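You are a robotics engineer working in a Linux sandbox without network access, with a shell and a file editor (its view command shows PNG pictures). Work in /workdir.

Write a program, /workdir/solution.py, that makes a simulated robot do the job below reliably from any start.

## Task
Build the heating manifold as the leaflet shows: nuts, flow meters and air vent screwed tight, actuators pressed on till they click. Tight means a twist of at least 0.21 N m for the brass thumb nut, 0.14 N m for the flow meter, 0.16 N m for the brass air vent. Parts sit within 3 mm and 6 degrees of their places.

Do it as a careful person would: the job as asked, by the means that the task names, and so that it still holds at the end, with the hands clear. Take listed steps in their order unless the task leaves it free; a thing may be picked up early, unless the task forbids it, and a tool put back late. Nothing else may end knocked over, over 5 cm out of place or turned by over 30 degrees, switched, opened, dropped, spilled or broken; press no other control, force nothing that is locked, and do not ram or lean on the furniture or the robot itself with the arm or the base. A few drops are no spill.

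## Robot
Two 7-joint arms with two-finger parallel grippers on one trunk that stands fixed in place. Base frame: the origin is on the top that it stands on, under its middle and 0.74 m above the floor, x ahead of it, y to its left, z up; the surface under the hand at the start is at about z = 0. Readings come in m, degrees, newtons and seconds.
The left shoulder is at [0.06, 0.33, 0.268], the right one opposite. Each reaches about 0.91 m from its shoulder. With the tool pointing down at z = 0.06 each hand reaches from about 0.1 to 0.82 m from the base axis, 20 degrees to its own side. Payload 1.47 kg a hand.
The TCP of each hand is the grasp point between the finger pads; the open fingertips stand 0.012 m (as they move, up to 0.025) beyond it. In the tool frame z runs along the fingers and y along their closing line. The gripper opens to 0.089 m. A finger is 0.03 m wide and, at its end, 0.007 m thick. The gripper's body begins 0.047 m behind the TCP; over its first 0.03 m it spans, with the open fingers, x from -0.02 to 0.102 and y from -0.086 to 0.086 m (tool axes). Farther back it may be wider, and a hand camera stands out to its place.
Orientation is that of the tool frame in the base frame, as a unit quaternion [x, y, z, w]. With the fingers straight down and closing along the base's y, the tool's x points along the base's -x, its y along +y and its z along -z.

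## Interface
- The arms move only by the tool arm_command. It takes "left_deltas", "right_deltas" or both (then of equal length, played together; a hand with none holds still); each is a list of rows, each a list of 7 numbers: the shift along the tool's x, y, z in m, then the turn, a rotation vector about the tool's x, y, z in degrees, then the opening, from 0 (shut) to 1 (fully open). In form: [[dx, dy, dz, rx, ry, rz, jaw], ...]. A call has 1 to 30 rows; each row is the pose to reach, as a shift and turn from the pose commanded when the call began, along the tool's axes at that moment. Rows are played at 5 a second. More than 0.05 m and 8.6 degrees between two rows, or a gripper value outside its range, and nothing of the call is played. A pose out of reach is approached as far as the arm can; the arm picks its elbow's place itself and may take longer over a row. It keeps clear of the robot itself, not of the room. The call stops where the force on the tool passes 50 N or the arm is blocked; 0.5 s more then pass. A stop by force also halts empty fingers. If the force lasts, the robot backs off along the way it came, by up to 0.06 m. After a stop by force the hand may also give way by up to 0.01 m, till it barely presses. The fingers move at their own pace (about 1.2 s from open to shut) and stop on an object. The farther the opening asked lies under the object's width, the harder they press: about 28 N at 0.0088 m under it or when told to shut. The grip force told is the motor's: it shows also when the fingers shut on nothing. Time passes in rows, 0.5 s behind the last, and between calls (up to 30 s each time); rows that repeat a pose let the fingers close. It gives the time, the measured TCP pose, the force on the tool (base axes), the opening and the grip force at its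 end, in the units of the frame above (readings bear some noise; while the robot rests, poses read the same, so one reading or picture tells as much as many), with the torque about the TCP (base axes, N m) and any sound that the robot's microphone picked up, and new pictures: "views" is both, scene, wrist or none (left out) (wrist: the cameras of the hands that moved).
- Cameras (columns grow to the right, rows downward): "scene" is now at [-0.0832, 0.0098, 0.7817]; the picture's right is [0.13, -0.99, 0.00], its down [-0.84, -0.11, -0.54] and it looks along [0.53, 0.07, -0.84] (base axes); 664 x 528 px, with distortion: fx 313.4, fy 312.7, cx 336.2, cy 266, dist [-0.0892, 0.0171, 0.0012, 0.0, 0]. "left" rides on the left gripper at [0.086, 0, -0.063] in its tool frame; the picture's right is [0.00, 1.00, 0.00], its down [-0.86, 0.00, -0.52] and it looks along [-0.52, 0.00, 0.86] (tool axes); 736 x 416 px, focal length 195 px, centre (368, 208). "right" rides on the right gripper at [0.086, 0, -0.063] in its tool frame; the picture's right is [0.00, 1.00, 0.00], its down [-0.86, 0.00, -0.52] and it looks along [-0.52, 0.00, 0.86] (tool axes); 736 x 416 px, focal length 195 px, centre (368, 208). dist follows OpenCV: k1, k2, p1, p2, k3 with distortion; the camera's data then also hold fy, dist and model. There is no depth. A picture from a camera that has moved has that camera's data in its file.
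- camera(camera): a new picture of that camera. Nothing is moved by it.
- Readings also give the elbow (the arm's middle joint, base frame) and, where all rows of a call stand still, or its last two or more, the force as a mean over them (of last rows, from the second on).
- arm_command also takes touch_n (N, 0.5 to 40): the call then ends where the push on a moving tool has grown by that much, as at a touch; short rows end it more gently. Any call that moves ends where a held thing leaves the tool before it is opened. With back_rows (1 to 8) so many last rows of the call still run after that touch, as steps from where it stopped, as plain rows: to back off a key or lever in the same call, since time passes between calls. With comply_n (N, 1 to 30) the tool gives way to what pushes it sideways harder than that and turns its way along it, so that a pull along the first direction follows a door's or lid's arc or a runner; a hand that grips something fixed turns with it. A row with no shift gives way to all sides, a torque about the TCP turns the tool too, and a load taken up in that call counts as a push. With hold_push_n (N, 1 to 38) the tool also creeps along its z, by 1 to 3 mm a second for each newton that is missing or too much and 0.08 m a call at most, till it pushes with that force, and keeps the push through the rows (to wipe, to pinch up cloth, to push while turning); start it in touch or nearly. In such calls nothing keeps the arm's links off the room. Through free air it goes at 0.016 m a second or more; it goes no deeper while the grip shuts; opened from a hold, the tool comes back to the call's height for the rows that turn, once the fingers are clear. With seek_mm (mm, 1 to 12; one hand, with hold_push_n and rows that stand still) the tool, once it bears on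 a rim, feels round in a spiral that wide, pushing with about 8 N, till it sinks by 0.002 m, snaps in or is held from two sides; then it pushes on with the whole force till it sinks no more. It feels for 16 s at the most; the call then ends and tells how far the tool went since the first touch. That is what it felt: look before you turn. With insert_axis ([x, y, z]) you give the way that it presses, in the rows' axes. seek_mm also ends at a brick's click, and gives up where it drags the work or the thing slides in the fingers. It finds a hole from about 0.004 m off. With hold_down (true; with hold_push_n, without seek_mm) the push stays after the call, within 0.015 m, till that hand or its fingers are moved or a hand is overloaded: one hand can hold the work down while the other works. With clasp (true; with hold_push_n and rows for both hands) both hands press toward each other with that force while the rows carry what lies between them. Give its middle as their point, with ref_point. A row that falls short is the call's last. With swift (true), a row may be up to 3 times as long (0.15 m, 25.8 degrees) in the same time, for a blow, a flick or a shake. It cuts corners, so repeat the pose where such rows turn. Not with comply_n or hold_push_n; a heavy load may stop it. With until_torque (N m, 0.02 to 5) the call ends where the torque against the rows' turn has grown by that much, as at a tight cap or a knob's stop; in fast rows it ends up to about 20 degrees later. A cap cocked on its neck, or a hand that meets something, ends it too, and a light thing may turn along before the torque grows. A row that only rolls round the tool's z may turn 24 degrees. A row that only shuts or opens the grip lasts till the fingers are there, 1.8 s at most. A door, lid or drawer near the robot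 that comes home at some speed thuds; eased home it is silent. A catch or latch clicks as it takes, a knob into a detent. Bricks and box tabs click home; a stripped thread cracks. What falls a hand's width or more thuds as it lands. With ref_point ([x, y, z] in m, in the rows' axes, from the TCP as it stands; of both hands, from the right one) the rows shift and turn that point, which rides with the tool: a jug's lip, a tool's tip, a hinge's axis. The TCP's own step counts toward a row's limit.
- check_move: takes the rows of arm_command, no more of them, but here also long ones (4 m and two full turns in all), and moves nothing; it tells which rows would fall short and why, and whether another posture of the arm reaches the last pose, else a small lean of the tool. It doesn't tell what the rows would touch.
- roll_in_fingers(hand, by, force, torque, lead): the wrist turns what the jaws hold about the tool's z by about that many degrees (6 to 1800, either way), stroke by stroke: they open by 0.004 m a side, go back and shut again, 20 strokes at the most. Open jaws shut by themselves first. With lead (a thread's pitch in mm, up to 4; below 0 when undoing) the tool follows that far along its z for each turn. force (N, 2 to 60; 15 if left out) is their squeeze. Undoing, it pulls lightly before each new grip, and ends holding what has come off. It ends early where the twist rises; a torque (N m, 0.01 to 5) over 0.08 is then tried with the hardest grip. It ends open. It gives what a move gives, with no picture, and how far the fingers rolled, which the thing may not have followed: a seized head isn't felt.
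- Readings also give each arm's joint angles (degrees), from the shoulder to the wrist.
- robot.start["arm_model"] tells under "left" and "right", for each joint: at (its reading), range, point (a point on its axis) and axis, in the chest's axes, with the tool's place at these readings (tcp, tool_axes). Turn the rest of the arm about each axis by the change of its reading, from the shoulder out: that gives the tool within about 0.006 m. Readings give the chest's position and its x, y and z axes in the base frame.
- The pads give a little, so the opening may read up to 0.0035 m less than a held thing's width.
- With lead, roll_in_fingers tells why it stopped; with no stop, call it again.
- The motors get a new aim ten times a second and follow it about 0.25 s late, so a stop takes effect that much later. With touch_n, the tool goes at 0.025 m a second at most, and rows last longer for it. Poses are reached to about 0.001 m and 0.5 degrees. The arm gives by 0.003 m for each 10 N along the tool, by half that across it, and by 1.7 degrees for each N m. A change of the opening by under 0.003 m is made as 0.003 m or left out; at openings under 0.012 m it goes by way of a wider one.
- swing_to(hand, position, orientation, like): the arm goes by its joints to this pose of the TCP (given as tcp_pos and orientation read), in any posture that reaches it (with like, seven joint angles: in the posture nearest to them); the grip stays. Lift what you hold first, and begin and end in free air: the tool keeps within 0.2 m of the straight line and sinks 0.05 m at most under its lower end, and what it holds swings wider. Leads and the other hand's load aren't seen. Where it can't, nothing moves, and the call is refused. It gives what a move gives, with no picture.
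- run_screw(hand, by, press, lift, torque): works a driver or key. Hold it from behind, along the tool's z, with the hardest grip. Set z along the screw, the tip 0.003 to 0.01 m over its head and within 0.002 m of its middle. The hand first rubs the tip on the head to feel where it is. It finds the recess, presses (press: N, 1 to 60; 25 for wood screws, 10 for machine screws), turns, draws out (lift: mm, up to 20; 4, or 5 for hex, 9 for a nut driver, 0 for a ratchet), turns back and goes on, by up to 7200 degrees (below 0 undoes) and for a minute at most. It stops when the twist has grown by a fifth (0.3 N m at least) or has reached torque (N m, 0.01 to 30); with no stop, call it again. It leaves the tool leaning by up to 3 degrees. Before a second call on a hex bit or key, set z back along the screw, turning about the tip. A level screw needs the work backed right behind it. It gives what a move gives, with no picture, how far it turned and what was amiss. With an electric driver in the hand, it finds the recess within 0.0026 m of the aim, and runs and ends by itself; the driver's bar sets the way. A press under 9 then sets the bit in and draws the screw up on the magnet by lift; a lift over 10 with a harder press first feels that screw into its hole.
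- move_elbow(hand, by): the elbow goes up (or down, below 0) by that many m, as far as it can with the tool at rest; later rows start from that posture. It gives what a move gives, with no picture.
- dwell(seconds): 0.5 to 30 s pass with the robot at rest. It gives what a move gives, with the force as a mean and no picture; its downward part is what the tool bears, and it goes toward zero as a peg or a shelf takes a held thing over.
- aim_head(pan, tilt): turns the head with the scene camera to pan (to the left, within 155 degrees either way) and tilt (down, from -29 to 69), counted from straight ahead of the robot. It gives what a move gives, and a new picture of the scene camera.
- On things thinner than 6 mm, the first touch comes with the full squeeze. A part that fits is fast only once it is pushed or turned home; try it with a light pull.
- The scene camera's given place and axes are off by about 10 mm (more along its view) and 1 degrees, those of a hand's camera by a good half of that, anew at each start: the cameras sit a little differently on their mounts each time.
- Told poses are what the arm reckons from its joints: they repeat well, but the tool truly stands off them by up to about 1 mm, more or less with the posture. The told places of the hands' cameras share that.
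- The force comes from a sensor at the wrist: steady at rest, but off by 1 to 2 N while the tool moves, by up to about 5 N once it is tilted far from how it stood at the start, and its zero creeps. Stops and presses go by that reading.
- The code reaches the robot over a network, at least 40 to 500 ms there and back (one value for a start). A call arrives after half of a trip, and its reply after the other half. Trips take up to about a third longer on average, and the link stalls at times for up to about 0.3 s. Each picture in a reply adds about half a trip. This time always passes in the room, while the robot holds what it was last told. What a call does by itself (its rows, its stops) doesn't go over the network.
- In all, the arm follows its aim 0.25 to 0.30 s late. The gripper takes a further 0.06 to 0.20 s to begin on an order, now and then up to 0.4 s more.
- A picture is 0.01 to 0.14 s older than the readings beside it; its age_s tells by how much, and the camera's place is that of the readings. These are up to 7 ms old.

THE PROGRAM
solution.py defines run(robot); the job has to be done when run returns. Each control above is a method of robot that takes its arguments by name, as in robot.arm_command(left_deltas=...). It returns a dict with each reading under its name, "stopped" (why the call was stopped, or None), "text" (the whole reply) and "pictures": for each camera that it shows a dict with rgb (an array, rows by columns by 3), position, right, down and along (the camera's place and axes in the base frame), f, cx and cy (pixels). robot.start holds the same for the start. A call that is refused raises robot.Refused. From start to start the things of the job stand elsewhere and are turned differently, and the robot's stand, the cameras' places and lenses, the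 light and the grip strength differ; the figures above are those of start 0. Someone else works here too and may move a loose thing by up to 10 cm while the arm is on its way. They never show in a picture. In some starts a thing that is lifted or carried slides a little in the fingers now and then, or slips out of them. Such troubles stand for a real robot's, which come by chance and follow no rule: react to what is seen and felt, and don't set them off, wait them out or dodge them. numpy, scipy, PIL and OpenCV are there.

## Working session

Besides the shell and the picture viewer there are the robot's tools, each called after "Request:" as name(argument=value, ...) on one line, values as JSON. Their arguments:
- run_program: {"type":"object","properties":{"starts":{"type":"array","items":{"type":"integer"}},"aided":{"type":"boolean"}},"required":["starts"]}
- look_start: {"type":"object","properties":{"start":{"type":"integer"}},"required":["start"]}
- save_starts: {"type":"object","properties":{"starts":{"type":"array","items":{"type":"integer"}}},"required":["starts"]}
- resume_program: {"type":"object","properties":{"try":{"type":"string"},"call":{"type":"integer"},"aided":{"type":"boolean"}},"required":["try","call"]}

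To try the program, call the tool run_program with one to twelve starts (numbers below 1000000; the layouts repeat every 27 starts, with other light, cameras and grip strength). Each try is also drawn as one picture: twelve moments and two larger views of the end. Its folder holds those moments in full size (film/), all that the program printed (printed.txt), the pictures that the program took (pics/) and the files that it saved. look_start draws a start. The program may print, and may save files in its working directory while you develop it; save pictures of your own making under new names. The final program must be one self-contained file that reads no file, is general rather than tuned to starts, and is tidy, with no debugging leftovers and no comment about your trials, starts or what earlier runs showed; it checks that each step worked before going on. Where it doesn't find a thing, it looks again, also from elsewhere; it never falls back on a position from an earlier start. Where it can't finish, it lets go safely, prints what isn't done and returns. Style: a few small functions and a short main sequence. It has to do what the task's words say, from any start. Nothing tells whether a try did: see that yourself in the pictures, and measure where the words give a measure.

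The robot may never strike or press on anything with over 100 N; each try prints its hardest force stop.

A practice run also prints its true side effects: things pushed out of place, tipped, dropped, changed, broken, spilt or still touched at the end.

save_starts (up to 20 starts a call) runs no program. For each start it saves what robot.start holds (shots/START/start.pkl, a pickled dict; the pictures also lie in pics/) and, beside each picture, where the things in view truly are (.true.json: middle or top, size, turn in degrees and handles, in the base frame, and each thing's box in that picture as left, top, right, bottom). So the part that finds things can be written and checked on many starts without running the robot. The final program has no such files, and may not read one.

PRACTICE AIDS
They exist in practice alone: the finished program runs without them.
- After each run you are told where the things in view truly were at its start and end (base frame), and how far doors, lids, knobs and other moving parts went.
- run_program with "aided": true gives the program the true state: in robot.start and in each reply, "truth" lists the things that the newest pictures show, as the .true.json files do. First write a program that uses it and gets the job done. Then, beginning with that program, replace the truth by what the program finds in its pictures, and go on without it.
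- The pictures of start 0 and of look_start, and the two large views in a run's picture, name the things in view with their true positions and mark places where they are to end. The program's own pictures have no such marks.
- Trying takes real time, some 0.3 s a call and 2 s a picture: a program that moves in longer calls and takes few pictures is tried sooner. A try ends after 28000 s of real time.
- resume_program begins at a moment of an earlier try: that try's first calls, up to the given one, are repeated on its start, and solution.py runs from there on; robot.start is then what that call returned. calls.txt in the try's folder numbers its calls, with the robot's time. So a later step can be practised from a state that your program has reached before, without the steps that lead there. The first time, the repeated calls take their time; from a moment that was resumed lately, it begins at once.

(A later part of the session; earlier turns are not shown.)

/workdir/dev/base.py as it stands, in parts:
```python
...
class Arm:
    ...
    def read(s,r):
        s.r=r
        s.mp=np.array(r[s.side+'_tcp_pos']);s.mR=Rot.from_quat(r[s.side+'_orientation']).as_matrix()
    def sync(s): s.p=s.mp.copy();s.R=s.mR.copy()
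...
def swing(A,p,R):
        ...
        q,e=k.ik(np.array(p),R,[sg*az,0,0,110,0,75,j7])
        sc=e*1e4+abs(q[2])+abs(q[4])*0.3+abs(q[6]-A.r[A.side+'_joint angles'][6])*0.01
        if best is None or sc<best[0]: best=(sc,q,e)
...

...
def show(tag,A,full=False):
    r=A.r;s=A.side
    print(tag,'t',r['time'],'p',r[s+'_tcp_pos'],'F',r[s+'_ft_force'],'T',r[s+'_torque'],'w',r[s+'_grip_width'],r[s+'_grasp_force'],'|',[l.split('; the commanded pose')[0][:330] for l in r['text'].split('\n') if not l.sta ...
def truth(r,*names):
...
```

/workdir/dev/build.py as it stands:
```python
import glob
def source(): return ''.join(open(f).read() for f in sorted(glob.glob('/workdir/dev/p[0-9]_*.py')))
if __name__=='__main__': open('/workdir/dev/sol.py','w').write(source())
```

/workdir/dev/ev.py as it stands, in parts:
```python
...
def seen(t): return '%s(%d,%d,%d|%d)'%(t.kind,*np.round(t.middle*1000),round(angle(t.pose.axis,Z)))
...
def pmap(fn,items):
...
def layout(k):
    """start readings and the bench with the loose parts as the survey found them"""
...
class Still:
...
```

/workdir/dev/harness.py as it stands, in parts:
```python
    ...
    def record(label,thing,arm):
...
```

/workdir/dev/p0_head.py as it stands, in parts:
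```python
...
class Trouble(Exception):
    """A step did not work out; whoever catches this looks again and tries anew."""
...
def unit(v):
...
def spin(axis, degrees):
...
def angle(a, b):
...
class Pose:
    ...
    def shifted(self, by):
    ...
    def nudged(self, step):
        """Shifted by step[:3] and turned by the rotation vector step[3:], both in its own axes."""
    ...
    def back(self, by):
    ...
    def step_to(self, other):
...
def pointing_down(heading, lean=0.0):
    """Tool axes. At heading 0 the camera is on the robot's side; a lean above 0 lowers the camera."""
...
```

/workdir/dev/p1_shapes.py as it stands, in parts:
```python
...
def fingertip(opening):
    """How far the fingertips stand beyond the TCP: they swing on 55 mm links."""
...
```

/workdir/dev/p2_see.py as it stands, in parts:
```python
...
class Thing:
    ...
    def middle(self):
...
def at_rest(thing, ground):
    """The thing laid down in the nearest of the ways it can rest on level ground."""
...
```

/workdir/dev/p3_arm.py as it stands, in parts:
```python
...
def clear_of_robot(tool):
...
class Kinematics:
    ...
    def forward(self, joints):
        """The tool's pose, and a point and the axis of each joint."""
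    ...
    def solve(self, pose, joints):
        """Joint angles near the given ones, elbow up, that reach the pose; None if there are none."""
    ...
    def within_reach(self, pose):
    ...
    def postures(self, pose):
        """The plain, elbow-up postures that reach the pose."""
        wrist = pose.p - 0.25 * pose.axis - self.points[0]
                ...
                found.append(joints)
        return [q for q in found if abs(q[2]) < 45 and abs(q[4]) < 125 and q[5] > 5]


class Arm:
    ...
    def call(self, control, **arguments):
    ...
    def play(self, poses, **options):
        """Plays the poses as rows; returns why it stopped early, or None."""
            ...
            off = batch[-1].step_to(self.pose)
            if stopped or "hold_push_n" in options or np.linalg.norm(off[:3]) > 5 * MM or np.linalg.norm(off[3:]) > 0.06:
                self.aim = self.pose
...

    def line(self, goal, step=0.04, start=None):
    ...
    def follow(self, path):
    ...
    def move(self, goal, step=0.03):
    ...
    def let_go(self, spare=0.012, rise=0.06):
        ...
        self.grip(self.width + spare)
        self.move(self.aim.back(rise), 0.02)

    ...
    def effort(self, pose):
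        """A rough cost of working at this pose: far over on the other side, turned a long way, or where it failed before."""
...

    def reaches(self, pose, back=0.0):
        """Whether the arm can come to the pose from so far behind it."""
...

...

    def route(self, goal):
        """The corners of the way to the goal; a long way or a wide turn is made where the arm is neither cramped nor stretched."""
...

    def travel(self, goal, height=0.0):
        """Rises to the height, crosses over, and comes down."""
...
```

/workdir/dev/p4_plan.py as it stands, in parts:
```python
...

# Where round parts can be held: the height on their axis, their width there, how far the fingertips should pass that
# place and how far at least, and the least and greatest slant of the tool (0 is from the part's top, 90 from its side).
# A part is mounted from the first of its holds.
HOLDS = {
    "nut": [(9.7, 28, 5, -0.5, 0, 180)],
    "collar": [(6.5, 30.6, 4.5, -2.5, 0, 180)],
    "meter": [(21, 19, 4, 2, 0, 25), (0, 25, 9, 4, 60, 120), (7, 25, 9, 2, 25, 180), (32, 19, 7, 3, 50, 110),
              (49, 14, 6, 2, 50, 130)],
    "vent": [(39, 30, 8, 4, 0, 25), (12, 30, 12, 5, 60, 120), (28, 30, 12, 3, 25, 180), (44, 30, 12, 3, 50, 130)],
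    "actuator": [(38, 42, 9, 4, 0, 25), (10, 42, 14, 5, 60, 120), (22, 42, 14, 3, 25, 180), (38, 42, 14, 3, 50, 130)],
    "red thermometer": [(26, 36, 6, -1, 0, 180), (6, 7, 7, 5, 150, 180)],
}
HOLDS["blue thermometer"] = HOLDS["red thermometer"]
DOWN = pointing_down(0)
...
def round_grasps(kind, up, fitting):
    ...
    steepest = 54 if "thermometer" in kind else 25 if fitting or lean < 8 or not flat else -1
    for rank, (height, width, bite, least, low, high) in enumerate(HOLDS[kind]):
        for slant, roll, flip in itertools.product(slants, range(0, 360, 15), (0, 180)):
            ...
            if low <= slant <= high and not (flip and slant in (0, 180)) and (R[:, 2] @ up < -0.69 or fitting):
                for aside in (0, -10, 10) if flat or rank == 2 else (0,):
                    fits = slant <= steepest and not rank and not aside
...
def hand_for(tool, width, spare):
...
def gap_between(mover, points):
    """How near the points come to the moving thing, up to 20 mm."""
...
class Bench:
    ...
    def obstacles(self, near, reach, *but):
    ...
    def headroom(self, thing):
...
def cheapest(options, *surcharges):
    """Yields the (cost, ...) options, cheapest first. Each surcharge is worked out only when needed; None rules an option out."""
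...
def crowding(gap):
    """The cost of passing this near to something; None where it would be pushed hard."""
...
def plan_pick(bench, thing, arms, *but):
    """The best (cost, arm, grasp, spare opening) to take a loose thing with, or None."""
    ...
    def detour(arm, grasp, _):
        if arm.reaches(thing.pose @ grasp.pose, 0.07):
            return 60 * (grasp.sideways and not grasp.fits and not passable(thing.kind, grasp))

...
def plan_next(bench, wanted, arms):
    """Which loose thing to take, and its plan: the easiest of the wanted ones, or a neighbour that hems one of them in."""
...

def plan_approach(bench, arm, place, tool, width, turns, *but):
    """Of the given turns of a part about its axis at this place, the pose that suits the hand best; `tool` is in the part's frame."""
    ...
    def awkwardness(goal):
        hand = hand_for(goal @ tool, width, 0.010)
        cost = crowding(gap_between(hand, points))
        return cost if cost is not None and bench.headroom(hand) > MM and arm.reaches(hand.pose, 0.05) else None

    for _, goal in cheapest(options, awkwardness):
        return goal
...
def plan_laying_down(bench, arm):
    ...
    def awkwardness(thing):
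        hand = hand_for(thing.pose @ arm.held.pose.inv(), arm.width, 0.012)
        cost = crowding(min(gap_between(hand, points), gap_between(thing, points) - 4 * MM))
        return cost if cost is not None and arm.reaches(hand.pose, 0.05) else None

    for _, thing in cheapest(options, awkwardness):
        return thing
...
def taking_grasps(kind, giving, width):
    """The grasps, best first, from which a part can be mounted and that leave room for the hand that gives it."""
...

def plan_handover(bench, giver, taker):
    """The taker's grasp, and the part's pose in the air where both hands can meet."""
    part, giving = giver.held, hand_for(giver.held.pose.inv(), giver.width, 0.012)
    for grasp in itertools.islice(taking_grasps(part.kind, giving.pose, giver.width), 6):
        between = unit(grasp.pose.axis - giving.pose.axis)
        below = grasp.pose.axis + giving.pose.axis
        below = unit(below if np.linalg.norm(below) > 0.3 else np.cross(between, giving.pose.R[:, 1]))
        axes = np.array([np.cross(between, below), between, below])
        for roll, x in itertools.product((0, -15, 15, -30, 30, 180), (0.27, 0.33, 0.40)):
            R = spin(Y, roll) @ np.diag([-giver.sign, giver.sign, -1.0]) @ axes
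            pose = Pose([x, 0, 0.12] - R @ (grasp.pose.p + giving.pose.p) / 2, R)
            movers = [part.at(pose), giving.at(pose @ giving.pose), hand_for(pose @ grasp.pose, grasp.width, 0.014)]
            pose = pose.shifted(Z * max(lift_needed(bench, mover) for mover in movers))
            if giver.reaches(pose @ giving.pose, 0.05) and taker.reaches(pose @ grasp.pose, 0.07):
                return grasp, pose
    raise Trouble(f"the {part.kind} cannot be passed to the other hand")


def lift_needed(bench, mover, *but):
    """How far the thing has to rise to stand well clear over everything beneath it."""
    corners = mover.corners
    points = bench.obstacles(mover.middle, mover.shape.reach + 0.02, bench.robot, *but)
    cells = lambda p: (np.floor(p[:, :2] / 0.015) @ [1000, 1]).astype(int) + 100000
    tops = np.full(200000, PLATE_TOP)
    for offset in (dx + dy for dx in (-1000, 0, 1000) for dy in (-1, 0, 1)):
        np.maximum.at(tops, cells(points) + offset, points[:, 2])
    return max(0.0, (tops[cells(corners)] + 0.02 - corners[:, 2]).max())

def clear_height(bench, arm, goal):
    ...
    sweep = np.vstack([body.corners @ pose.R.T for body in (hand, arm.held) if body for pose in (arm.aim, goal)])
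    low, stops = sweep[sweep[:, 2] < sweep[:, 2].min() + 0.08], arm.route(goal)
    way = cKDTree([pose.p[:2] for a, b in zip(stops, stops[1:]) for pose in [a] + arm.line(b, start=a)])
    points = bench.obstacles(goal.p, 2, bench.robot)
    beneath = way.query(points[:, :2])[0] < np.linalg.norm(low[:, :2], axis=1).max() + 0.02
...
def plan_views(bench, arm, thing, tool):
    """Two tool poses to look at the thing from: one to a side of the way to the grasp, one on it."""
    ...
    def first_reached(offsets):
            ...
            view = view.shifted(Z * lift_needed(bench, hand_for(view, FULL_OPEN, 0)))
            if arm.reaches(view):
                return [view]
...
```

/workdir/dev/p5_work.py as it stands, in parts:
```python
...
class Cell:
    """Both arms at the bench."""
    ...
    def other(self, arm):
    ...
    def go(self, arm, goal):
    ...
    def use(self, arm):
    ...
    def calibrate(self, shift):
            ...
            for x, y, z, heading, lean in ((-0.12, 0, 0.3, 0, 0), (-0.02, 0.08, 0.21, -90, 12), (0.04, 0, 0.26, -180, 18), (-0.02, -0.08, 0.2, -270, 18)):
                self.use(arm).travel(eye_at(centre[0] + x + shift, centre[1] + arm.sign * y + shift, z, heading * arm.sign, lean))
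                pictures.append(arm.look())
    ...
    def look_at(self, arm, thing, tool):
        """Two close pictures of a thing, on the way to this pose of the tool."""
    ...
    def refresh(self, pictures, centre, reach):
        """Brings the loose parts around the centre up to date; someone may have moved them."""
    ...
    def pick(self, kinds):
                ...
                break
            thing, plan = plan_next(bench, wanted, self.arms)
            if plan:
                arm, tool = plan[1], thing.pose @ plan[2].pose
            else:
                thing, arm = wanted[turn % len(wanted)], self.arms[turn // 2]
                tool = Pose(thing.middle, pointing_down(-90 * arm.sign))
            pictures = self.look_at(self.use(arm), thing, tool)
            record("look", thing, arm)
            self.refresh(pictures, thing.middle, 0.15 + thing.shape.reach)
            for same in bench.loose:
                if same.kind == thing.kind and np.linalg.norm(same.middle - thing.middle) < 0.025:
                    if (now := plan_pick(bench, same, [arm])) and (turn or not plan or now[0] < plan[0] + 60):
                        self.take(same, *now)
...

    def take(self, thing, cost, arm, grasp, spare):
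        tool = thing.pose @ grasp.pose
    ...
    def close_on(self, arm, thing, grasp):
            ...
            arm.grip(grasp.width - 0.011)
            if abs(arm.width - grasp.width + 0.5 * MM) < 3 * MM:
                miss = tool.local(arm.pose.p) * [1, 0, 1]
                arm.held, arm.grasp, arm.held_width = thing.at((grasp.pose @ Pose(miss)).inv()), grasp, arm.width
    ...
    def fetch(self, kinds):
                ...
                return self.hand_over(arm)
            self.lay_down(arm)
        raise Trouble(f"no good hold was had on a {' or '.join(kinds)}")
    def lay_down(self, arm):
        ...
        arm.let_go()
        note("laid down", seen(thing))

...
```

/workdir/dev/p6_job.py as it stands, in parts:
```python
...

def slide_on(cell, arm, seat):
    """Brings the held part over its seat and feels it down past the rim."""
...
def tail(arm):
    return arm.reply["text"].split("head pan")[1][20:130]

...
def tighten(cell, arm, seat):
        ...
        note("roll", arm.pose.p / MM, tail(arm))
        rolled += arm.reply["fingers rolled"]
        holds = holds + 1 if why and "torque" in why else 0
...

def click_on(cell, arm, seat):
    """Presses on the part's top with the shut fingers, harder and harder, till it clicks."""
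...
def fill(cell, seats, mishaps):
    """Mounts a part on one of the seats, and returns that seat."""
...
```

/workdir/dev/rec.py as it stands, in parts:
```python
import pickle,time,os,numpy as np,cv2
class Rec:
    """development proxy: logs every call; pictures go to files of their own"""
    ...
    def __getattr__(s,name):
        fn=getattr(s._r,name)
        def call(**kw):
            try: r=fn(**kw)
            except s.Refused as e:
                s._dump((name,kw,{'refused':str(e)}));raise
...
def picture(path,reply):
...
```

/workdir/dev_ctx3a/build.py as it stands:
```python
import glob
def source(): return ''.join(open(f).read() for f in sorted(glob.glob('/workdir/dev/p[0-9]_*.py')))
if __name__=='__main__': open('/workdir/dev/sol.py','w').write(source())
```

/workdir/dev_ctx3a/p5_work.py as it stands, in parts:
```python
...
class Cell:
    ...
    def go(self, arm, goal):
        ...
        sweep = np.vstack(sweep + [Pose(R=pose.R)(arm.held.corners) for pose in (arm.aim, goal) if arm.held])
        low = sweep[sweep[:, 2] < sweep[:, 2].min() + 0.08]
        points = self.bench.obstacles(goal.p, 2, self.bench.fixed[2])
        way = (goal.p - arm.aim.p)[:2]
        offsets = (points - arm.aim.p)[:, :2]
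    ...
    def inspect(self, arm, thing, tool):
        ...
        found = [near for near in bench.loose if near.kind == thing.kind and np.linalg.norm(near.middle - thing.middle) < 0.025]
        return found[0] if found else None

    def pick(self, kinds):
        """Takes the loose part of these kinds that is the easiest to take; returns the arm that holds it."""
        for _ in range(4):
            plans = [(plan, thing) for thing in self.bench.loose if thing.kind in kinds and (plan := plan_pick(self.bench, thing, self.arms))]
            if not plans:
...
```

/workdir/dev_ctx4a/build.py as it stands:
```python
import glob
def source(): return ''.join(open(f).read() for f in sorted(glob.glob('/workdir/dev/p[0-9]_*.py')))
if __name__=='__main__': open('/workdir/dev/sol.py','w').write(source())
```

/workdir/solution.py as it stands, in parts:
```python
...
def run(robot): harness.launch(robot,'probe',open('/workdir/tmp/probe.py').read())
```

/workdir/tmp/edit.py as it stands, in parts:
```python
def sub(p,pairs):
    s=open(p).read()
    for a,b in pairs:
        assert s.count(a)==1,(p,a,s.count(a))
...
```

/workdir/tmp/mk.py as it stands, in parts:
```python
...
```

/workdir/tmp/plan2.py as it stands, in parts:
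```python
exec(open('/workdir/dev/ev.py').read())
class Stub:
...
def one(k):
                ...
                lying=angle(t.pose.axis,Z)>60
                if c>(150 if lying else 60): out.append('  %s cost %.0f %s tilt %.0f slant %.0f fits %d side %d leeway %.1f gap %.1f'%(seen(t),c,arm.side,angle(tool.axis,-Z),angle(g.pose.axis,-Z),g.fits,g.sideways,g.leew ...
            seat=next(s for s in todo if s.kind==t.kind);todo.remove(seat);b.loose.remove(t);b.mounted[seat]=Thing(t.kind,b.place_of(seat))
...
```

```bash
cd /workdir; export OMP_NUM_THREADS=1 OPENBLAS_NUM_THREADS=1; cat > tmp/dry.py <<'E'
"""kinematic dry run of the whole job: paths, reach and collisions"""
exec(open('/workdir/dev/ev.py').read())
import traceback,types
LOG=[];CELL=[None];VERB='-v' in sys.argv
def stack(): return [f.name for f in traceback.extract_stack() if f.filename=='<string>' and f.name not in('call','play','follow','<lambda>','persist','run','fill','<module>','pmap','travel','go','move')]
def log(*w):
    s=' '.join(map(str,w))
    if not LOG or LOG[-1][:40]!=s[:40]: LOG.append(s)
class Stub:
    class Refused(Exception): pass
    def __init__(s,start):
        s.start=start;s.t=0;s.k={d:Kinematics(start,d) for d in('left','right')};s.q={d:np.array(start[d+'_joint angles'],float) for d in s.k}
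        s.pose={d:Pose(start[d+'_tcp_pos'],Rotation.from_quat(start[d+'_orientation']).as_matrix()) for d in s.k};s.w={d:FULL_OPEN for d in s.k};s.block={d:0 for d in s.k};s.heard='';s.n=0
    def reply(s,stopped=None,**k):
        r=dict(stopped=stopped,text='head pan'+' '*200,heard=s.heard,**k);s.heard='';s.n+=1;s.t+=.7
        for d in s.k: r.update({d+'_tcp_pos':s.pose[d].p,d+'_orientation':Rotation.from_matrix(s.pose[d].R).as_quat(),d+'_joint angles':s.q[d],d+'_ft_force':np.zeros(3),d+'_grip_width':s.w[d]})
        return r
    def dwell(s,seconds): s.t+=seconds;return s.reply()
    def roll_in_fingers(s,hand,by,**k): s.t+=by*.04;s.w[hand]=s.w[hand]+0;return s.reply('torque',**{'fingers rolled':by/2})
    def swing_to(s,hand,position,orientation,like):
        log('SWING',hand,stack()[-2:],s.q[hand].round(),np.round(like));s.pose[hand]=Pose(position,Rotation.from_quat(orientation).as_matrix());s.q[hand]=np.array(like);return s.reply()
    def arm_command(s,left_deltas=None,right_deltas=None,**o):
        d='left' if left_deltas else 'right';p0=last=s.pose[d];names=stack()
        if 'hold_push_n' in o and 'seek_mm' not in o: s.heard='snap'
        for row in left_deltas or right_deltas:
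            p=p0.nudged(np.r_[row[:3],np.radians(row[3:6])]);st=last.step_to(p);last=p;s.t+=.2
            if np.linalg.norm(st[:3])>.05 or np.degrees(np.linalg.norm(st[3:]))>8.6: log('ROW TOO LONG',names[-2:],st.round(3));raise s.Refused('long')
            global MARGINS,KEEP_OFF
            m,ko=MARGINS,KEEP_OFF;MARGINS=0*m+.5;KEEP_OFF=ko-np.array([0,0,0,1,1,1])*.012
            q=s.k[d].solve(p,s.q[d]);ok=clear_of_robot(p);MARGINS,KEEP_OFF=m,ko
            if q is None or not ok: log('SHORT','ik' if q is None else 'keepoff',d,names[-2:],(p.p*1000).round(),'tilt %.0f'%angle(p.axis,-Z),s.q[d].round());continue
            if np.abs(q-s.q[d]).max()>50: log('JUMP',d,names[-2:],s.q[d].round(),q.round())
            s.q[d],s.pose[d]=q,p;want=row[6]*FULL_OPEN
            if want>s.block[d]: s.block[d]=0
            w=max(want,s.block[d]);s.w[d]=w if 'grip' in names else s.w[d]+np.clip(w-s.w[d],-.015,.015)
            if 'grip' not in names: s.collide(d,names)
        return s.reply()
    def collide(s,d,names):
        c=CELL[0]
        if not c or not c.bench: return
        arm=c.arms[d=='right'];o=c.other(arm);hand=hand_for(s.pose[d],round(s.w[d]/2,3)*2,0);movers=[hand]
        if arm.held and names[-1] not in('poke','feel','take','slide_on'): movers.append(arm.held.at(s.pose[d]@arm.held.pose))
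        others=[t for t in c.bench.others() if t.kind!='robot' or True]+[hand_for(s.pose[o.side],round(s.w[o.side]/2,3)*2,0)]+([o.held.at(s.pose[o.side]@o.held.pose)] if o.held else [])
        for m in movers:
            if c.bench.headroom(m)<(0 if m is hand else -.003): log('GROUND',m.kind,names[-2:],round(c.bench.headroom(m)*1000,1))
            for t in others:
                if np.linalg.norm(t.middle-m.middle)<t.shape.reach+m.shape.reach and not('click_on' in names and t.kind=='actuator'):
                    g=gap_between(m,t.corners)
                    if g<-.0015: log('HIT',m.kind,t.kind,names[-2:],d,round(g*1000,1),(s.pose[d].p*1000).round(),seen(t))
def note(*w):
    if w[0] in('TROUBLE','laid down') or VERB and w[0] in('take',): log(*w)
def restore(cell,done): CELL[0]=cell;return False
def tail(arm): return ''
Arm.look=lambda s:types.SimpleNamespace(tool=s.pose,told=Pose())
likeness=lambda *a,**k:(np.ones(1),np.ones(1))
fit=settle=lambda t,*a,**k:t
Cell.refresh=Cell.track=lambda *a:None
_close,_feel=Cell.close_on,Arm.feel
def close_on(s,arm,thing,grasp):
    g=arm.grip
    def grip(o): arm.robot.block[arm.side]=grasp.width;g(o)
    arm.grip=grip
    try: _close(s,arm,thing,grasp)
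    finally: del arm.grip
Cell.close_on=close_on
def feel(s,goal,force,step=.004):
    n=stack()[-1]
    return _feel(s,goal.shifted(Z*{'poke':.006+.005*(force==3),'lay_down':.008,'click_on':.008}.get(n,0)),force,step)
Arm.feel=feel
def one(k):
    global rough_base,calibrate
    st,b=layout(k);LOG.clear();loose=b.loose;CELL[0]=None;t0=time.process_time()
    rough_base=lambda p:b.base;calibrate=lambda ps:(Pose(),b.origin,0.1)
    def search(s,*a): s.bench.loose=[t for t in loose]
    Cell.search=search
    r=Stub(st);import io
    with contextlib.redirect_stdout(io.StringIO()) as f:
        try: run(r)
        except Exception: log(traceback.format_exc()[-600:])
    return '\n  '.join(['L%d cpu %.0f sim %.0f calls %d %s'%(k,time.process_time()-t0,r.t,r.n,f.getvalue().strip()[:90])]+[l[:200] for l in LOG[:14]])
for r in pmap(one,[int(a) for a in sys.argv[1:] if a!='-v'] or range(27)): print(r,flush=True)
E
time python3 tmp/dry.py 0 1 3 23
```

```text
L0 cpu 39 sim 1801 calls 488 The manifold is built.
  laid down nut(243,51,16|0)
  SHORT ik left ['fetch', 'hand_over'] [270.  74. 269.] tilt 49 [ 29. -48.   0. 167.  58.  50. 174.]
  SHORT ik left ['fetch', 'hand_over'] [300.  71. 300.] tilt 46 [  23.  -48.   -0.  156.   47.   59. -170.]
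  SHORT ik left ['fetch', 'hand_over'] [270.  71. 239.] tilt 46 [  34.  -50.   -3.  163.   48.   51. -174.]
  SHORT ik left ['place', 'slide_on'] [270.  21. 210.] tilt 46 [  82.  -38.  -35.  168.   44.   13. -174.]
  SHORT ik left ['place', 'slide_on'] [285.  21. 240.] tilt 46 [  82.  -38.  -35.  168.   44.   13. -174.]
  SWING left ['place', 'slide_on'] [  47.  -36.   -7.  155.   50.   40. -174.] [  40.    9.    0.  109.    0.   62. -145.]
  GROUND hand ['lay_down', 'feel'] -1.4
  laid down collar(242,-49,16|0)
  laid down collar(242,-74,16|0)
  SHORT ik left ['fetch', 'hand_over'] [270.  72. 267.] tilt 52 [ 28. -47.   0. 168.  63.  50. 169.]
L1 cpu 54 sim 1820 calls 494 The manifold is built.
  SHORT ik right ['use', 'park'] [ 455. -364.  360.] tilt 0 [-17. -16.  10. 116.   3.  80. 172.]
  SWING right ['use', 'park'] [-17. -16.  10. 116.   3.  80. 172.] [-49. -30.   5. 133.   3.  77. -45.]
  SHORT ik left ['fetch', 'hand_over'] [270.  76. 268.] tilt 51 [ 27. -48.   0. 168.  61.  52. 171.]
  laid down red thermometer(243,-50,25|0)
  SHORT ik left ['fetch', 'hand_over'] [270.  74. 269.] tilt 49 [ 29. -48.   0. 167.  58.  50. 174.]
  laid down collar(243,-150,16|0)
  SHORT ik left ['fetch', 'hand_over'] [270.  75. 269.] tilt 51 [ 28. -48.   0. 168.  62.  52. 171.]
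  laid down actuator(243,-150,30|90)
L3 cpu 37 sim 1787 calls 504 The manifold is built.
  SWING right ['use', 'park'] [ 168.  -97.   -8.   89. -138.  169. -149.] [-49. -30.   5. 133.   3.  77. -45.]
  SHORT keepoff right ['fetch', 'hand_over'] [ 300. -304.  300.] tilt 25 [ -14.  -67.   -0.  157.   18.   75. -107.]
  SWING right ['place', 'slide_on'] [  65.  -38.  -14.  163.   43.   14. -174.] [ 54.  -4.   0. 129.  -0.  56. 144.]
  laid down nut(192,-125,16|0)
  SHORT ik left ['fetch', 'hand_over'] [330.  74. 300.] tilt 49 [ 22. -36.   0. 154.  57.  56. 171.]
  laid down collar(192,-50,16|0)
  SHORT ik right ['fetch', 'hand_over'] [270. -14. 208.] tilt 45 [ 48. -29.   1. 163.  73.  30. 167.]
  SHORT ik right ['hand_over', 'let_go'] [270. -48. 215.] tilt 45 [ 43. -37.  -0. 165.  63.  36. 174.]
  TROUBLE the right arm was held up: it fell short
  SHORT ik right ['recover', 'empty_hands'] [270. -51. 218.] tilt 45 [ 43. -37.  -0. 165.  63.  36. 174.]
  HIT actuator hand ['empty_hands', 'rise'] left -5.4 [270.  14. 228.] hand(241,-116,283|135)
  SHORT ik right ['use', 'park'] [270. -37. 212.] tilt 45 [ 43. -37.  -0. 165.  63.  36. 174.]
  SHORT ik right ['use', 'park'] [285. -37. 242.] tilt 45 [ 43. -37.  -0. 165.  63.  36. 174.]
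  SHORT ik right ['use', 'park'] [300. -37. 272.] tilt 45 [ 43. -37.  -0. 165.  63.  36. 174.]
L23 cpu 40 sim 1791 calls 480 The manifold is built.
  SWING right ['use', 'park'] [ -8. -24.   1. 118.   0.  85. 172.] [-49. -30.   5. 133.   3.  77. -45.]
  laid down meter(243,-49,20|97)
  GROUND hand ['lay_down', 'feel'] -0.8
  laid down strap(244,76,17|0)
  SHORT ik left ['fetch', 'hand_over'] [270.  74. 269.] tilt 49 [ 29. -48.   0. 167.  58.  50. 174.]
real	1m35.520s
user	2m51.092s
sys	0m0.266s
```

```bash
cd /workdir; export OMP_NUM_THREADS=1 OPENBLAS_NUM_THREADS=1; python3 - <<'E'
exec(open('tmp/edit.py').read())
p='dev/p3_arm.py'
between(p,"    def reaches(self","    def route(self",'''    def strain(self, pose, back=0.0):
        """The cost of working near the end of the wrist's turn, at the pose and so far behind it; None if out of reach."""
        if not (clear_of_robot(pose) and clear_of_robot(pose.back(back))):
            return None
        pairs = [(joints, self.kinematics.solve(pose.back(back), joints)) for joints in self.kinematics.postures(pose)]
        return min((1.5 * max(0, abs(near[6]) - 145, abs(far[6]) - 145) for near, far in pairs if far is not None), default=None)

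    def followable(self, poses, joints):
        """How many of the poses the arm can follow from these joint angles on, and its angles then."""
        for count, pose in enumerate(poses):
            if (further := self.kinematics.solve(pose, joints)) is None or not clear_of_robot(pose):
                return count, joints
            joints = further
        return len(poses), joints

    def turning(self, poses, begin, end):
        """A path through the poses' places on which the tool turns as it would if the joints went evenly from begin to end."""
        places, path = np.array([pose.p for pose in poses]), poses[:1]
        count = int(max(np.abs(end - begin).max() / 7, len(poses) - 1))
        for share in np.arange(1, count) / count:
            place = [np.interp(share, np.linspace(0, 1, len(places)), column) for column in places.T]
            path += self.line(Pose(place, self.kinematics.forward(begin + (end - begin) * share)[0].R), 0.045, path[-1])
        return path[1:] + self.line(poses[-1], 0.045, path[-1])

    def through(self, *stops):
        return [stops[0]] + [pose for a, b in zip(stops, stops[1:]) if np.linalg.norm(a.p - b.p) > MM for pose in self.line(b, start=a)]

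''')
between(p,"    def travel(self",None,'''    def travel(self, goal, height):
        """Rises to the height, crosses over, and comes down."""
        postures = self.kinematics.postures(goal)
        if not postures:
            raise Trouble(f"out of the {self.side} arm's reach")
        joints = min(postures, key=lambda other: np.abs(other - self.joints).max())
        swing = np.abs(joints - self.joints)[[2, 4]].max() > 130 or abs(self.joints[2]) > 60
        up, first, last, over = (pose.shifted(Z * max(0, height + 0.06 * swing - pose.p[2])) for pose in self.route(goal))
        leaving, arriving = self.through(self.aim, up, first), self.through(goal, over, last)
        (out, begin), (back, end) = self.followable(leaving[1:], self.joints), self.followable(arriving[1:], joints)
        if not swing:
            crossing = leaving[out:] + self.through(first, last)[1:-1] + arriving[back:][::-1]
            return self.follow(leaving[1:out + 1] + self.turning(crossing, begin, end) + arriving[:back][::-1])
        self.play(leaving[1:out + 1])
        why = self.call("swing_to", hand=self.side, position=arriving[back].p.tolist(), like=end.tolist(),
                        orientation=Rotation.from_matrix(arriving[back].R).as_quat().tolist())
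        self.aim = self.pose if why else arriving[back]
        self.follow(self.line(arriving[back]) + arriving[:back][::-1])
''')
sub(p,[("        self.move(self.aim.back(rise), 0.02)","        self.play(self.line(self.aim.back(rise), 0.02))")])
p='dev/p4_plan.py'
sub(p,[("""        if arm.reaches(thing.pose @ grasp.pose, 0.07):
            return 60 * (grasp""","""        if (strain := arm.strain(thing.pose @ grasp.pose, 0.07)) is not None:
            return strain + 60 * (grasp"""),
("""        hand = hand_for(goal @ tool, width, 0.010)
        cost = crowding(gap_between(hand, points))
        return cost if cost is not None and bench.headroom(hand) > MM and arm.reaches(hand.pose, 0.05) else None

    for _, goal in cheapest(options, awkwardness):""","""        hand = hand_for(goal @ tool, width, 0.010)
        return crowding(gap_between(hand, points)) if bench.headroom(hand) > MM else None

    for _, goal in cheapest(options, awkwardness, lambda goal: arm.strain(goal @ tool, 0.06)):"""),
("""        cost = crowding(min(gap_between(hand, points), gap_between(thing, points) - 4 * MM))
        return cost if cost is not None and arm.reaches(hand.pose, 0.05) else None

    for _, thing in cheapest(options, awkwardness):""","""        return crowding(min(gap_between(hand, points), gap_between(thing, points) - 4 * MM))

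    for _, thing in cheapest(options, awkwardness, lambda thing: arm.strain(thing.pose @ arm.held.pose.inv(), 0.06)):"""),
("            if arm.reaches(view):","            if arm.strain(view) is not None:"),
("""    low, stops = sweep[sweep[:, 2] < sweep[:, 2].min() + 0.08], arm.route(goal)
    way = cKDTree([pose.p[:2] for a, b in zip(stops, stops[1:]) for pose in [a] + arm.line(b, start=a)])
""","""    low = sweep[sweep[:, 2] < sweep[:, 2].min() + 0.08]
    way = cKDTree([pose.p[:2] for pose in arm.through(*arm.route(goal))])
""")])
between(p,"def plan_handover","def lift_needed",'''def plan_handover(bench, giver, taker):
    """The taker's grasp, and the part's pose in the air where both hands can meet."""
    part, giving, options = giver.held, hand_for(giver.held.pose.inv(), giver.width, 0.012), []
    for rank, grasp in enumerate(itertools.islice(taking_grasps(part.kind, giving.pose, giver.width), 6)):
        between = unit(grasp.pose.axis - giving.pose.axis)
        below = grasp.pose.axis + giving.pose.axis
        below = unit(below if np.linalg.norm(below) > 0.3 else np.cross(between, giving.pose.R[:, 1]))
        axes = np.array([np.cross(between, below), between, below])
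        movers = [part.at(Pose()), giving, hand_for(grasp.pose, grasp.width, 0.014)]
        for roll, x in itertools.product((0, -15, 15, -30, 30, 180), (0.27, 0.33, 0.40)):
            R = spin(Y, roll) @ np.diag([-giver.sign, giver.sign, -1.0]) @ axes
            options.append((4 * rank + abs(roll) / 4 + 60 * x, grasp, Pose([x, 0, 0.12] - R @ (grasp.pose.p + giving.pose.p) / 2, R), movers))

    def raised(pose, movers):
        return pose.shifted(Z * max(lift_needed(bench, mover.at(pose @ mover.pose)) for mover in movers))

    def strain(grasp, pose, movers):
        pose = raised(pose, movers)
        costs = giver.strain(pose @ giving.pose, 0.08), taker.strain(pose @ grasp.pose, 0.07)
        return None if None in costs else sum(costs)

    for _, grasp, pose, movers in cheapest(options, strain):
        return grasp, raised(pose, movers)
    raise Trouble(f"the {part.kind} cannot be passed to the other hand")


''')
sub('dev/p5_work.py',[("if arm.reaches(view):","if arm.strain(view) is not None:"),("z, heading * arm.sign, lean))","z, heading * arm.sign, lean), 0.0)")])
E
grep -n "reaches(" dev/p*.py; time python3 tmp/dry.py 0 1 3 23
```

```text
L0 cpu 38 sim 1750 calls 478 The manifold is built.
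  laid down nut(243,51,16|0)
  GROUND hand ['lay_down', 'feel'] -1.4
  laid down collar(242,-49,16|0)
  GROUND hand ['lay_down', 'feel'] -1.3
  GROUND hand ['lay_down', 'feel'] -4.9
  laid down collar(242,-49,16|0)
L1 cpu 61 sim 1780 calls 487 The manifold is built.
  laid down red thermometer(243,-50,25|0)
  laid down collar(243,-150,16|0)
  laid down actuator(418,-225,30|90)
L3 cpu 37 sim 1727 calls 477 The manifold is built.
  SWING right ['use', 'park'] [ 164. -103.  -11.   94. -130.  166. -144.] [-45. -29.   1. 122.   1.  87. -43.]
  laid down nut(192,-125,16|0)
  laid down collar(192,-50,16|0)
L23 cpu 39 sim 1737 calls 472 The manifold is built.
  laid down meter(243,-49,20|97)
  GROUND hand ['lay_down', 'feel'] -0.8
  laid down strap(244,76,17|0)
real	1m41.533s
user	2m55.158s
sys	0m0.295s
```

```bash
cd /workdir; export OMP_NUM_THREADS=1 OPENBLAS_NUM_THREADS=1; sed -i "s/if c.bench.headroom(m)<(0 if m is hand else -.003)/if c.bench.headroom(m)<(0 if m is hand else -.003) and 'lay_down' not in names/" tmp/dry.py; time timeout 570 python3 tmp/dry.py 2 4 5 6 7 8 9 10 11 12 13 14 15 16 17 18 19 20 21 22 24 25 26 | grep -v "laid down"
```

```text
L2 cpu 37 sim 1671 calls 447 The manifold is built.
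L4 cpu 38 sim 1712 calls 459 The manifold is built.
L5 cpu 67 sim 1763 calls 481 The manifold is built.
  SWING right ['fetch', 'hand_over'] [  27.  -49.   -0.  163.  -30.   54. -141.] [ 42. -31.  -1. 157.  56.  38. -90.]
  SHORT ik left ['pick', 'look_at'] [ 548. -125.  310.] tilt 0 [ 43.  47.   0.  34.  -0.  99. -69.]
  SHORT ik left ['pick', 'look_at'] [ 557. -136.  310.] tilt 0 [ 43.  47.   0.  34.  -0.  99. -69.]
  SHORT ik left ['pick', 'look_at'] [ 566. -147.  310.] tilt 0 [ 43.  47.   0.  34.  -0.  99. -69.]
  SHORT ik left ['pick', 'look_at'] [ 537. -165.  310.] tilt 0 [  43.   57.    0.   34.   -0.   89. -106.]
  SHORT ik left ['pick', 'look_at'] [ 509. -182.  310.] tilt 0 [  43.   57.    0.   34.   -0.   89. -106.]
  SHORT ik left ['pick', 'look_at'] [ 480. -199.  310.] tilt 0 [  43.   57.    0.   34.   -0.   89. -106.]
L6 cpu 43 sim 1811 calls 499 The manifold is built.
  TROUBLE out of the right arm's reach
  HIT hand actuator ['close_on', 'feel'] right -1.7 [ 459. -374.   44.] actuator(395,-389,30|90)
L7 cpu 35 sim 1715 calls 472 The manifold is built.
  SWING right ['use', 'park'] [-86. -22.  70. 117.  22.  72. 155.] [-45. -29.   1. 122.   1.  87. -43.]
L8 cpu 36 sim 1742 calls 464 The manifold is built.
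L9 cpu 67 sim 1788 calls 494 The manifold is built.
L10 cpu 36 sim 1732 calls 470 The manifold is built.
L11 cpu 34 sim 1686 calls 448 The manifold is built.
L12 cpu 52 sim 1844 calls 510 The manifold is built.
L13 cpu 36 sim 1793 calls 500 The manifold is built.
  SHORT keepoff left ['pick', 'look_at'] [ 223. -300.   95.] tilt 0 [ 74.  49.   0.  66.  -0.  66. 163.]
  TROUBLE the left arm was held up: it fell short
  SHORT keepoff left ['pick', 'look_at'] [ 223. -300.   95.] tilt 0 [ 74.  49.   0.  66.  -0.  66. 163.]
  TROUBLE the left arm was held up: it fell short
  SHORT keepoff left ['pick', 'look_at'] [ 223. -300.   95.] tilt 0 [ 74.  49.   0.  66.  -0.  66. 163.]
  TROUBLE the left arm was held up: it fell short
  SHORT keepoff left ['pick', 'look_at'] [ 223. -300.   95.] tilt 0 [ 74.  49.   0.  66.  -0.  66. 163.]
  TROUBLE the left arm was held up: it fell short
L14 cpu 65 sim 1725 calls 454 The manifold is built.
L15 cpu 44 sim 1716 calls 459 The manifold is built.
L16 cpu 58 sim 1730 calls 470 The manifold is built.
L17 cpu 42 sim 1696 calls 467 The manifold is built.
L18 cpu 44 sim 1767 calls 493 The manifold is built.
  TROUBLE there is no room for the right hand
L19 cpu 37 sim 1734 calls 471 The manifold is built.
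L20 cpu 41 sim 1665 calls 452 The manifold is built.
L21 cpu 57 sim 1728 calls 481 The manifold is built.
L22 cpu 62 sim 1724 calls 480 The manifold is built.
L24 cpu 39 sim 1761 calls 481 The manifold is built.
  SWING right ['use', 'park'] [  75.  -31.  -65.  120.  -29.   75. -159.] [-45. -29.   1. 123.   1.  87. -43.]
L25 cpu 72 sim 1705 calls 459 The manifold is built.
L26 cpu 47 sim 1782 calls 491 The manifold is built.
real	9m20.450s
user	18m8.664s
sys	0m0.583s
```

```bash
cd /workdir; export OMP_NUM_THREADS=1 OPENBLAS_NUM_THREADS=1; python3 tmp/plan3.py; sed -i "s/if w\[0\] in('TROUBLE','laid down') or VERB and w\[0\] in('take',): log(\*w)/if w[0] in('TROUBLE','laid down') or VERB and w[0] in('take',): log(*w,*([f.name for f in traceback.extract_tb(w[1].__traceback__)][2:] if w[0]=='TROUBLE' else []))/; s/LOG\[:14\]/LOG[:60 if VERB else 14]/" tmp/dry.py; python3 tmp/dry.py -v 6 18 | grep -B2 -A3 TROUBLE
```

```text
L13 meter(197,-283,12|85) axis [ 0.7  -0.7   0.08] radial [0.137 0.047] ang 64 truth tilt None base [ 0.408 -0.05   0.015]
   {'keepoff': 42, 'leeway': 466}
L23 strap(195,-330,10|6) axis [-0.28  0.96 -0.03] radial [ 0.135 -0.   ] ang 107 truth tilt None base [0.408 0.05  0.015]
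   {'keepoff': 58, 'crowd': 4, 'leeway': 64}
  take blue thermometer(336,-457,24|0) right tilt 0 cost 0 fits 1 spare 16.0
  take red thermometer(453,-376,26|89) right tilt 30 cost 188 fits 0 spare 9.0
  TROUBLE out of the right arm's reach place fetch pick take go travel
  take red thermometer(453,-376,26|89) right tilt 30 cost 188 fits 0 spare 9.0
  TROUBLE out of the right arm's reach place fetch pick take go travel
  take red thermometer(453,-376,26|89) right tilt 30 cost 188 fits 0 spare 9.0
  TROUBLE out of the right arm's reach place fetch pick take go travel
  take red thermometer(453,-376,26|89) right tilt 30 cost 188 fits 0 spare 9.0
  TROUBLE out of the right arm's reach place fetch pick take go travel
  take red thermometer(453,-376,26|89) right tilt 19 cost 271 fits 0 spare 9.0
  HIT hand actuator ['close_on', 'feel'] right -1.7 [ 459. -374.   44.] actuator(395,-389,30|90)
L18 cpu 45 sim 1767 calls 493 The manifold is built.
--
  laid down strap(193,250,17|0)
  take strap(193,250,17|0) right tilt 15 cost 88 fits 1 spare 16.0
  TROUBLE there is no room for the right hand place slide_on plan_approach
  laid down strap(243,-125,17|0)
  take strap(243,-125,17|0) right tilt 0 cost 0 fits 1 spare 16.0
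  take nut(173,35,16|0) left tilt 0 cost 2 fits 1 spare 16.0
```

```bash
cd /workdir; export OMP_NUM_THREADS=1 OPENBLAS_NUM_THREADS=1; python3 - <<'E'
exec(open('tmp/edit.py').read())
p='dev/p4_plan.py'
between(p,"# Where round parts can be held","HOLDS[\"blue",'''# Where round parts can be held: the height on their axis, their width there, how far the fingertips should pass that
# place and how far at least, the least and greatest slant of the tool (0 is from the part's top, 90 from its side), and
# how far that place may lie off the middle of the pads. A part is mounted from the first of its holds.
HOLDS = {
    "nut": [(9.7, 28, 5, -0.5, 0, 180, 10)],
    "collar": [(6.5, 30.6, 4.5, -2.5, 0, 180, 10)],
    "meter": [(21, 19, 4, 2, 0, 25, 0), (0, 25, 9, 4, 60, 120, 0), (7, 25, 9, 2, 25, 180, 10), (32, 19, 7, 3, 50, 110, 0),
              (49, 14, 6, 2, 50, 130, 10)],
    "vent": [(39, 30, 8, 4, 0, 25, 0), (12, 30, 12, 5, 60, 120, 0), (28, 30, 12, 3, 25, 180, 10), (44, 30, 12, 3, 50, 130, 0)],
    "actuator": [(38, 42, 9, 4, 0, 25, 0), (10, 42, 14, 5, 60, 120, 0), (22, 42, 14, 3, 25, 180, 10), (38, 42, 14, 3, 50, 130, 0)],
    "red thermometer": [(26, 36, 6, -1, 0, 180, 10), (6, 7, 7, 5, 150, 180, 0)],
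}
''')
sub(p,[("(height, width, bite, least, low, high) in","(height, width, bite, least, low, high, off) in"),("for aside in (0, -10, 10) if flat or rank == 2 else (0,):","for aside in {0, -off, off}:")])
p='dev/p3_arm.py'
sub(p,[('''"""The plain, elbow-up postures that reach the pose."""''','''"""The postures, with the elbow up if may be, that reach the pose."""'''),
("        return [q for q in found if abs(q[2]) < 45 and abs(q[4]) < 125 and q[5] > 5]\n","""        return found

    @staticmethod
    def plain(joints):
        return abs(joints[2]) < 45 and abs(joints[4]) < 125 and joints[5] > 5
"""),
("for joints in self.kinematics.postures(pose)]","for joints in filter(Kinematics.plain, self.kinematics.postures(pose))]"),
("key=lambda other: np.abs(other - self.joints).max())","key=lambda other: (not Kinematics.plain(other), np.abs(other - self.joints).max()))")])
sub('dev/p5_work.py',[("< 3 * MM:\n                miss","< (3 if grasp.fits else 6) * MM:\n                miss"),
 ("tool = Pose(thing.middle, pointing_down(-90 * arm.sign))","tool = Pose(thing.middle + Z * 0.1, pointing_down(-90 * arm.sign))")])
E
python3 tmp/dry.py -v 6 13 | grep -E -B1 -A2 "TROUBLE|^L|HIT|SHORT|197"; python3 tmp/plan3.py
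```

```text
L6 cpu 38 sim 1698 calls 459 The manifold is built.
  take red bar(408,284,50|2) left tilt 2 cost 10 fits 1 spare 16.0
  take blue bar(239,222,44|3) right tilt 3 cost 30 fits 1 spare 16.0
--
  SWING right ['fetch', 'hand_over'] [ -2. -44.  -1. 158. -17.  39. -60.] [ 41. -34.  -1. 154.  53.  41.  95.]
L13 cpu 40 sim 1792 calls 500 The manifold is built.
  take red bar(406,373,46|0) left tilt 0 cost 0 fits 1 spare 16.0
  take blue bar(408,194,49|2) left tilt 2 cost 2 fits 1 spare 16.0
--
  take meter(319,-243,20|97) left tilt 15 cost 153 fits 0 spare 16.0
  SHORT keepoff left ['pick', 'look_at'] [ 223. -300.  159.] tilt 0 [ 74.  47.   0.  63.  -0.  70. 163.]
  TROUBLE the left arm was held up: it fell short place fetch pick look_at go travel follow
  SHORT keepoff left ['pick', 'look_at'] [ 223. -300.  159.] tilt 0 [ 74.  47.  -0.  63.  -0.  70. 163.]
  TROUBLE the left arm was held up: it fell short place fetch pick look_at go travel follow
  SHORT keepoff left ['pick', 'look_at'] [ 223. -300.  159.] tilt 0 [ 74.  47.  -0.  63.  -0.  70. 163.]
  TROUBLE the left arm was held up: it fell short place fetch pick look_at go travel follow
  SHORT keepoff left ['pick', 'look_at'] [ 223. -300.  159.] tilt 0 [ 74.  47.  -0.  63.  -0.  70. 163.]
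  TROUBLE the left arm was held up: it fell short place fetch pick look_at go travel follow
  take meter(458,-567,11|97) right tilt 0 cost 97 fits 0 spare 16.0
  take collar(310,-463,16|0) right tilt 0 cost 0 fits 1 spare 16.0
L13 meter(197,-283,12|85) axis [ 0.7  -0.7   0.08] radial [0.137 0.047] ang 64 truth tilt None base [ 0.408 -0.05   0.015]
   {'keepoff': 46, 'leeway': 630}
L23 strap(195,-330,10|6) axis [-0.28  0.96 -0.03] radial [ 0.135 -0.   ] ang 107 truth tilt None base [0.408 0.05  0.015]
   {'keepoff': 58, 'crowd': 4, 'leeway': 64}
```

```bash
cd /workdir; export OMP_NUM_THREADS=1 OPENBLAS_NUM_THREADS=1; python3 - <<'E'
exec(open('tmp/edit.py').read())
p='dev/p4_plan.py'
sub(p,[("def plan_approach(",'''def plan_push(bench, thing, arms):
    """For a thing that cannot be gripped where it lies: the arm, and where its shut fingers begin and end a push into the open."""
    points, options = bench.obstacles(thing.middle, 0.3), []
    inward = (bench.origin([-0.15, 0, 0]) - thing.middle) * [1, 1, 0]
    for veer, heading, lean, arm in itertools.product(range(-80, 81, 20), range(0, 360, 30), (0, -20, 20, -35), arms):
        way, R = unit(spin(Z, veer) @ inward), pointing_down(heading, lean)
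        behind = ((thing.middle - thing.corners) @ way).max() + 0.022
        begin = Pose(thing.middle - behind * way - fingertip(0) * R[:, 2], R)
        if clear_of_robot(begin) and arm.kinematics.within_reach(begin):
            options.append((abs(veer) + abs(lean) + 30 * abs(R[:, 0] @ way) + arm.effort(begin), arm, begin, 0.06 * way))

    def lowered(begin, stroke):
        room = min(bench.headroom(hand_for(pose, 0, 0)) for pose in (begin, begin.shifted(stroke)))
        return begin.shifted(Z * (2.5 * MM - room))

    room = lambda arm, begin, stroke: crowding(gap_between(hand_for(lowered(begin, stroke), 0, 0), points))
    for _, arm, begin, stroke in cheapest(options, room, lambda arm, begin, stroke: arm.strain(lowered(begin, stroke), 0.06),
                                          lambda arm, begin, stroke: arm.strain(lowered(begin, stroke).shifted(stroke), 0.04)):
        return arm, lowered(begin, stroke), lowered(begin, stroke).shifted(stroke)
    raise Trouble(f"the {thing.kind} cannot be got at")


def plan_approach(''')])
p='dev/p5_work.py'
between(p,"            thing, plan = plan_next(","            for same in bench.loose:",'''            thing, plan = plan_next(bench, wanted, self.arms)
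            if not plan:
                self.push(wanted[turn % len(wanted)])
                continue
            arm = self.use(plan[1])
            pictures = self.look_at(arm, thing, thing.pose @ plan[2].pose)
            record("look", thing, arm)
            self.refresh(pictures, thing.middle, 0.15 + thing.shape.reach)
''')
sub(p,[("(turn or not plan or now[0] < plan[0] + 60)","(turn or now[0] < plan[0] + 60)"),
("    def take(self,",'''    def push(self, thing):
        """Has a close look at a thing that cannot be gripped, and if that is still so, pushes it towards the open."""
        for pushing in (False, True):
            arm, begin, end = plan_push(self.bench, thing, self.arms)
            if pushing:
                self.use(arm).opening = 0.0
                self.go(arm, begin.back(0.05))
                if arm.feel(begin, 5) < 3 * MM:
                    arm.feel(end, 10)
                note("push", seen(thing), (arm.pose.p - begin.p) / MM)
                arm.failed.append(begin)
                arm.play(arm.line(arm.aim.back(0.04), 0.01))
            self.refresh(self.look_at(self.use(arm), thing, begin), thing.middle, 0.15)
            thing = min(self.bench.loose, key=lambda other: np.linalg.norm(other.middle - thing.middle) + (other.kind != thing.kind))
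            if plan_pick(self.bench, thing, self.arms):
                return

    def take(self,''')])
sub('tmp/dry.py',[("    n=stack()[-1]\n","    n=stack()[-1]\n    if n=='push' and force==10:\n        t=min(CELL[0].bench.loose,key=lambda t:np.linalg.norm(t.middle-s.pose.p));t.pose=t.pose.shifted((goal.p-s.pose.p)*.75);t.pose=at_rest(t,CELL[0].bench.ground).pose\n"),
 ("('TROUBLE','laid down')","('TROUBLE','laid down','push')")])
E
python3 tmp/dry.py -v 13 | grep -E -B1 -A3 "TROUBLE|^L|HIT|SHORT|197"
```

```text
L13 cpu 37 sim 1700 calls 465 The manifold is built.
  take red bar(406,373,46|0) left tilt 0 cost 0 fits 1 spare 16.0
  take blue bar(408,194,49|2) left tilt 2 cost 2 fits 1 spare 16.0
  take strap(225,43,17|6) left tilt 6 cost 8 fits 1 spare 16.0
```

```bash
cd /workdir; export OMP_NUM_THREADS=1 OPENBLAS_NUM_THREADS=1; python3 tmp/dry.py -v 13 | sed -n 8,16p; python3 - <<'E'
exec(open('/workdir/dev/ev.py').read())
for k,x,y in [(13,197,-283),(23,195,-330),(18,168,368),(21,146,-248),(12,90,-196)]:
    st,b=layout(k);arms=[Arm(Still(st),s) for s in('left','right')]
    thing=min(b.loose,key=lambda t:np.linalg.norm(t.middle[:2]-[x*MM,y*MM]));t0=time.process_time()
    try: a,p,q=plan_push(b,thing,arms);print(k,seen(thing),a.side,(p.p*1000).round(),(q.p*1000).round(),angle(p.axis,-Z).round(),time.process_time()-t0,[(v.p*1000).round() for v in plan_views(b,a,thing,p)])
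    except Trouble as e: print(k,e,time.process_time()-t0)
E
```

```text
  laid down nut(243,50,16|0)
  take nut(243,50,16|0) left tilt 0 cost 0 fits 1 spare 16.0
  take meter(458,-567,11|97) right tilt 0 cost 97 fits 0 spare 16.0
  take meter(319,-243,20|97) left tilt 15 cost 153 fits 0 spare 16.0
  push meter(193,-239,20|97) [-5.59185188e+00  5.97388583e+01  3.46944695e-14]
  take meter(193,-239,20|97) right tilt 15 cost 112 fits 0 spare 16.0
  take collar(310,-463,16|0) right tilt 0 cost 0 fits 1 spare 16.0
  take collar(210,-170,15|0) left tilt 0 cost 22 fits 1 spare 16.0
  take collar(241,-413,15|0) right tilt 12 cost 41 fits 1 spare 16.0
13 meter(197,-283,12|85) right [ 209. -329.   39.] [ 203. -270.   39.] 20.0 0.22992015 [array([ 226., -359.,  123.]), array([ 226., -266.,  106.])]
23 strap(195,-330,10|6) right [ 189. -415.   39.] [ 199. -356.   39.] 20.0 0.15426618999999997 [array([ 276., -330.,   87.]), array([ 229., -330.,  104.])]
18 strap(168,368,16|10) left [166. 463.  40.] [175. 404.  40.] 35.0 0.37179488500000013 [array([222., 307., 127.]), array([217., 397., 115.])]
21 actuator(146,-248,20|90) right [  99. -222.   31.] [ 157. -237.   31.] 35.0 0.17303214700000003 [array([ 226., -231.,  131.]), array([ 146., -191.,  102.])]
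12 vent(90,-196,13|87) right [  65. -221.   31.] [ 104. -176.   31.] 35.0 0.17420985599999983 [array([ 168., -222.,  123.]), array([ 119., -146.,   95.])]
```

```bash
cd /workdir; python3 - <<'E'
exec(open('tmp/edit.py').read())
sub('dev/rec.py',[("        def call(**kw):\n","        def call(**kw):\n            if time.time()-s.t0>LIMIT: raise RuntimeError('real time limit')\n"),("class Rec:","LIMIT=7500\nclass Rec:")])
E
python3 tmp/mk.py; cat solution.py; cp -r dev dev_ctx5b
```

```text
import sys;sys.path.insert(0,'/workdir/dev')
import harness
def run(robot): harness.launch(robot)
```

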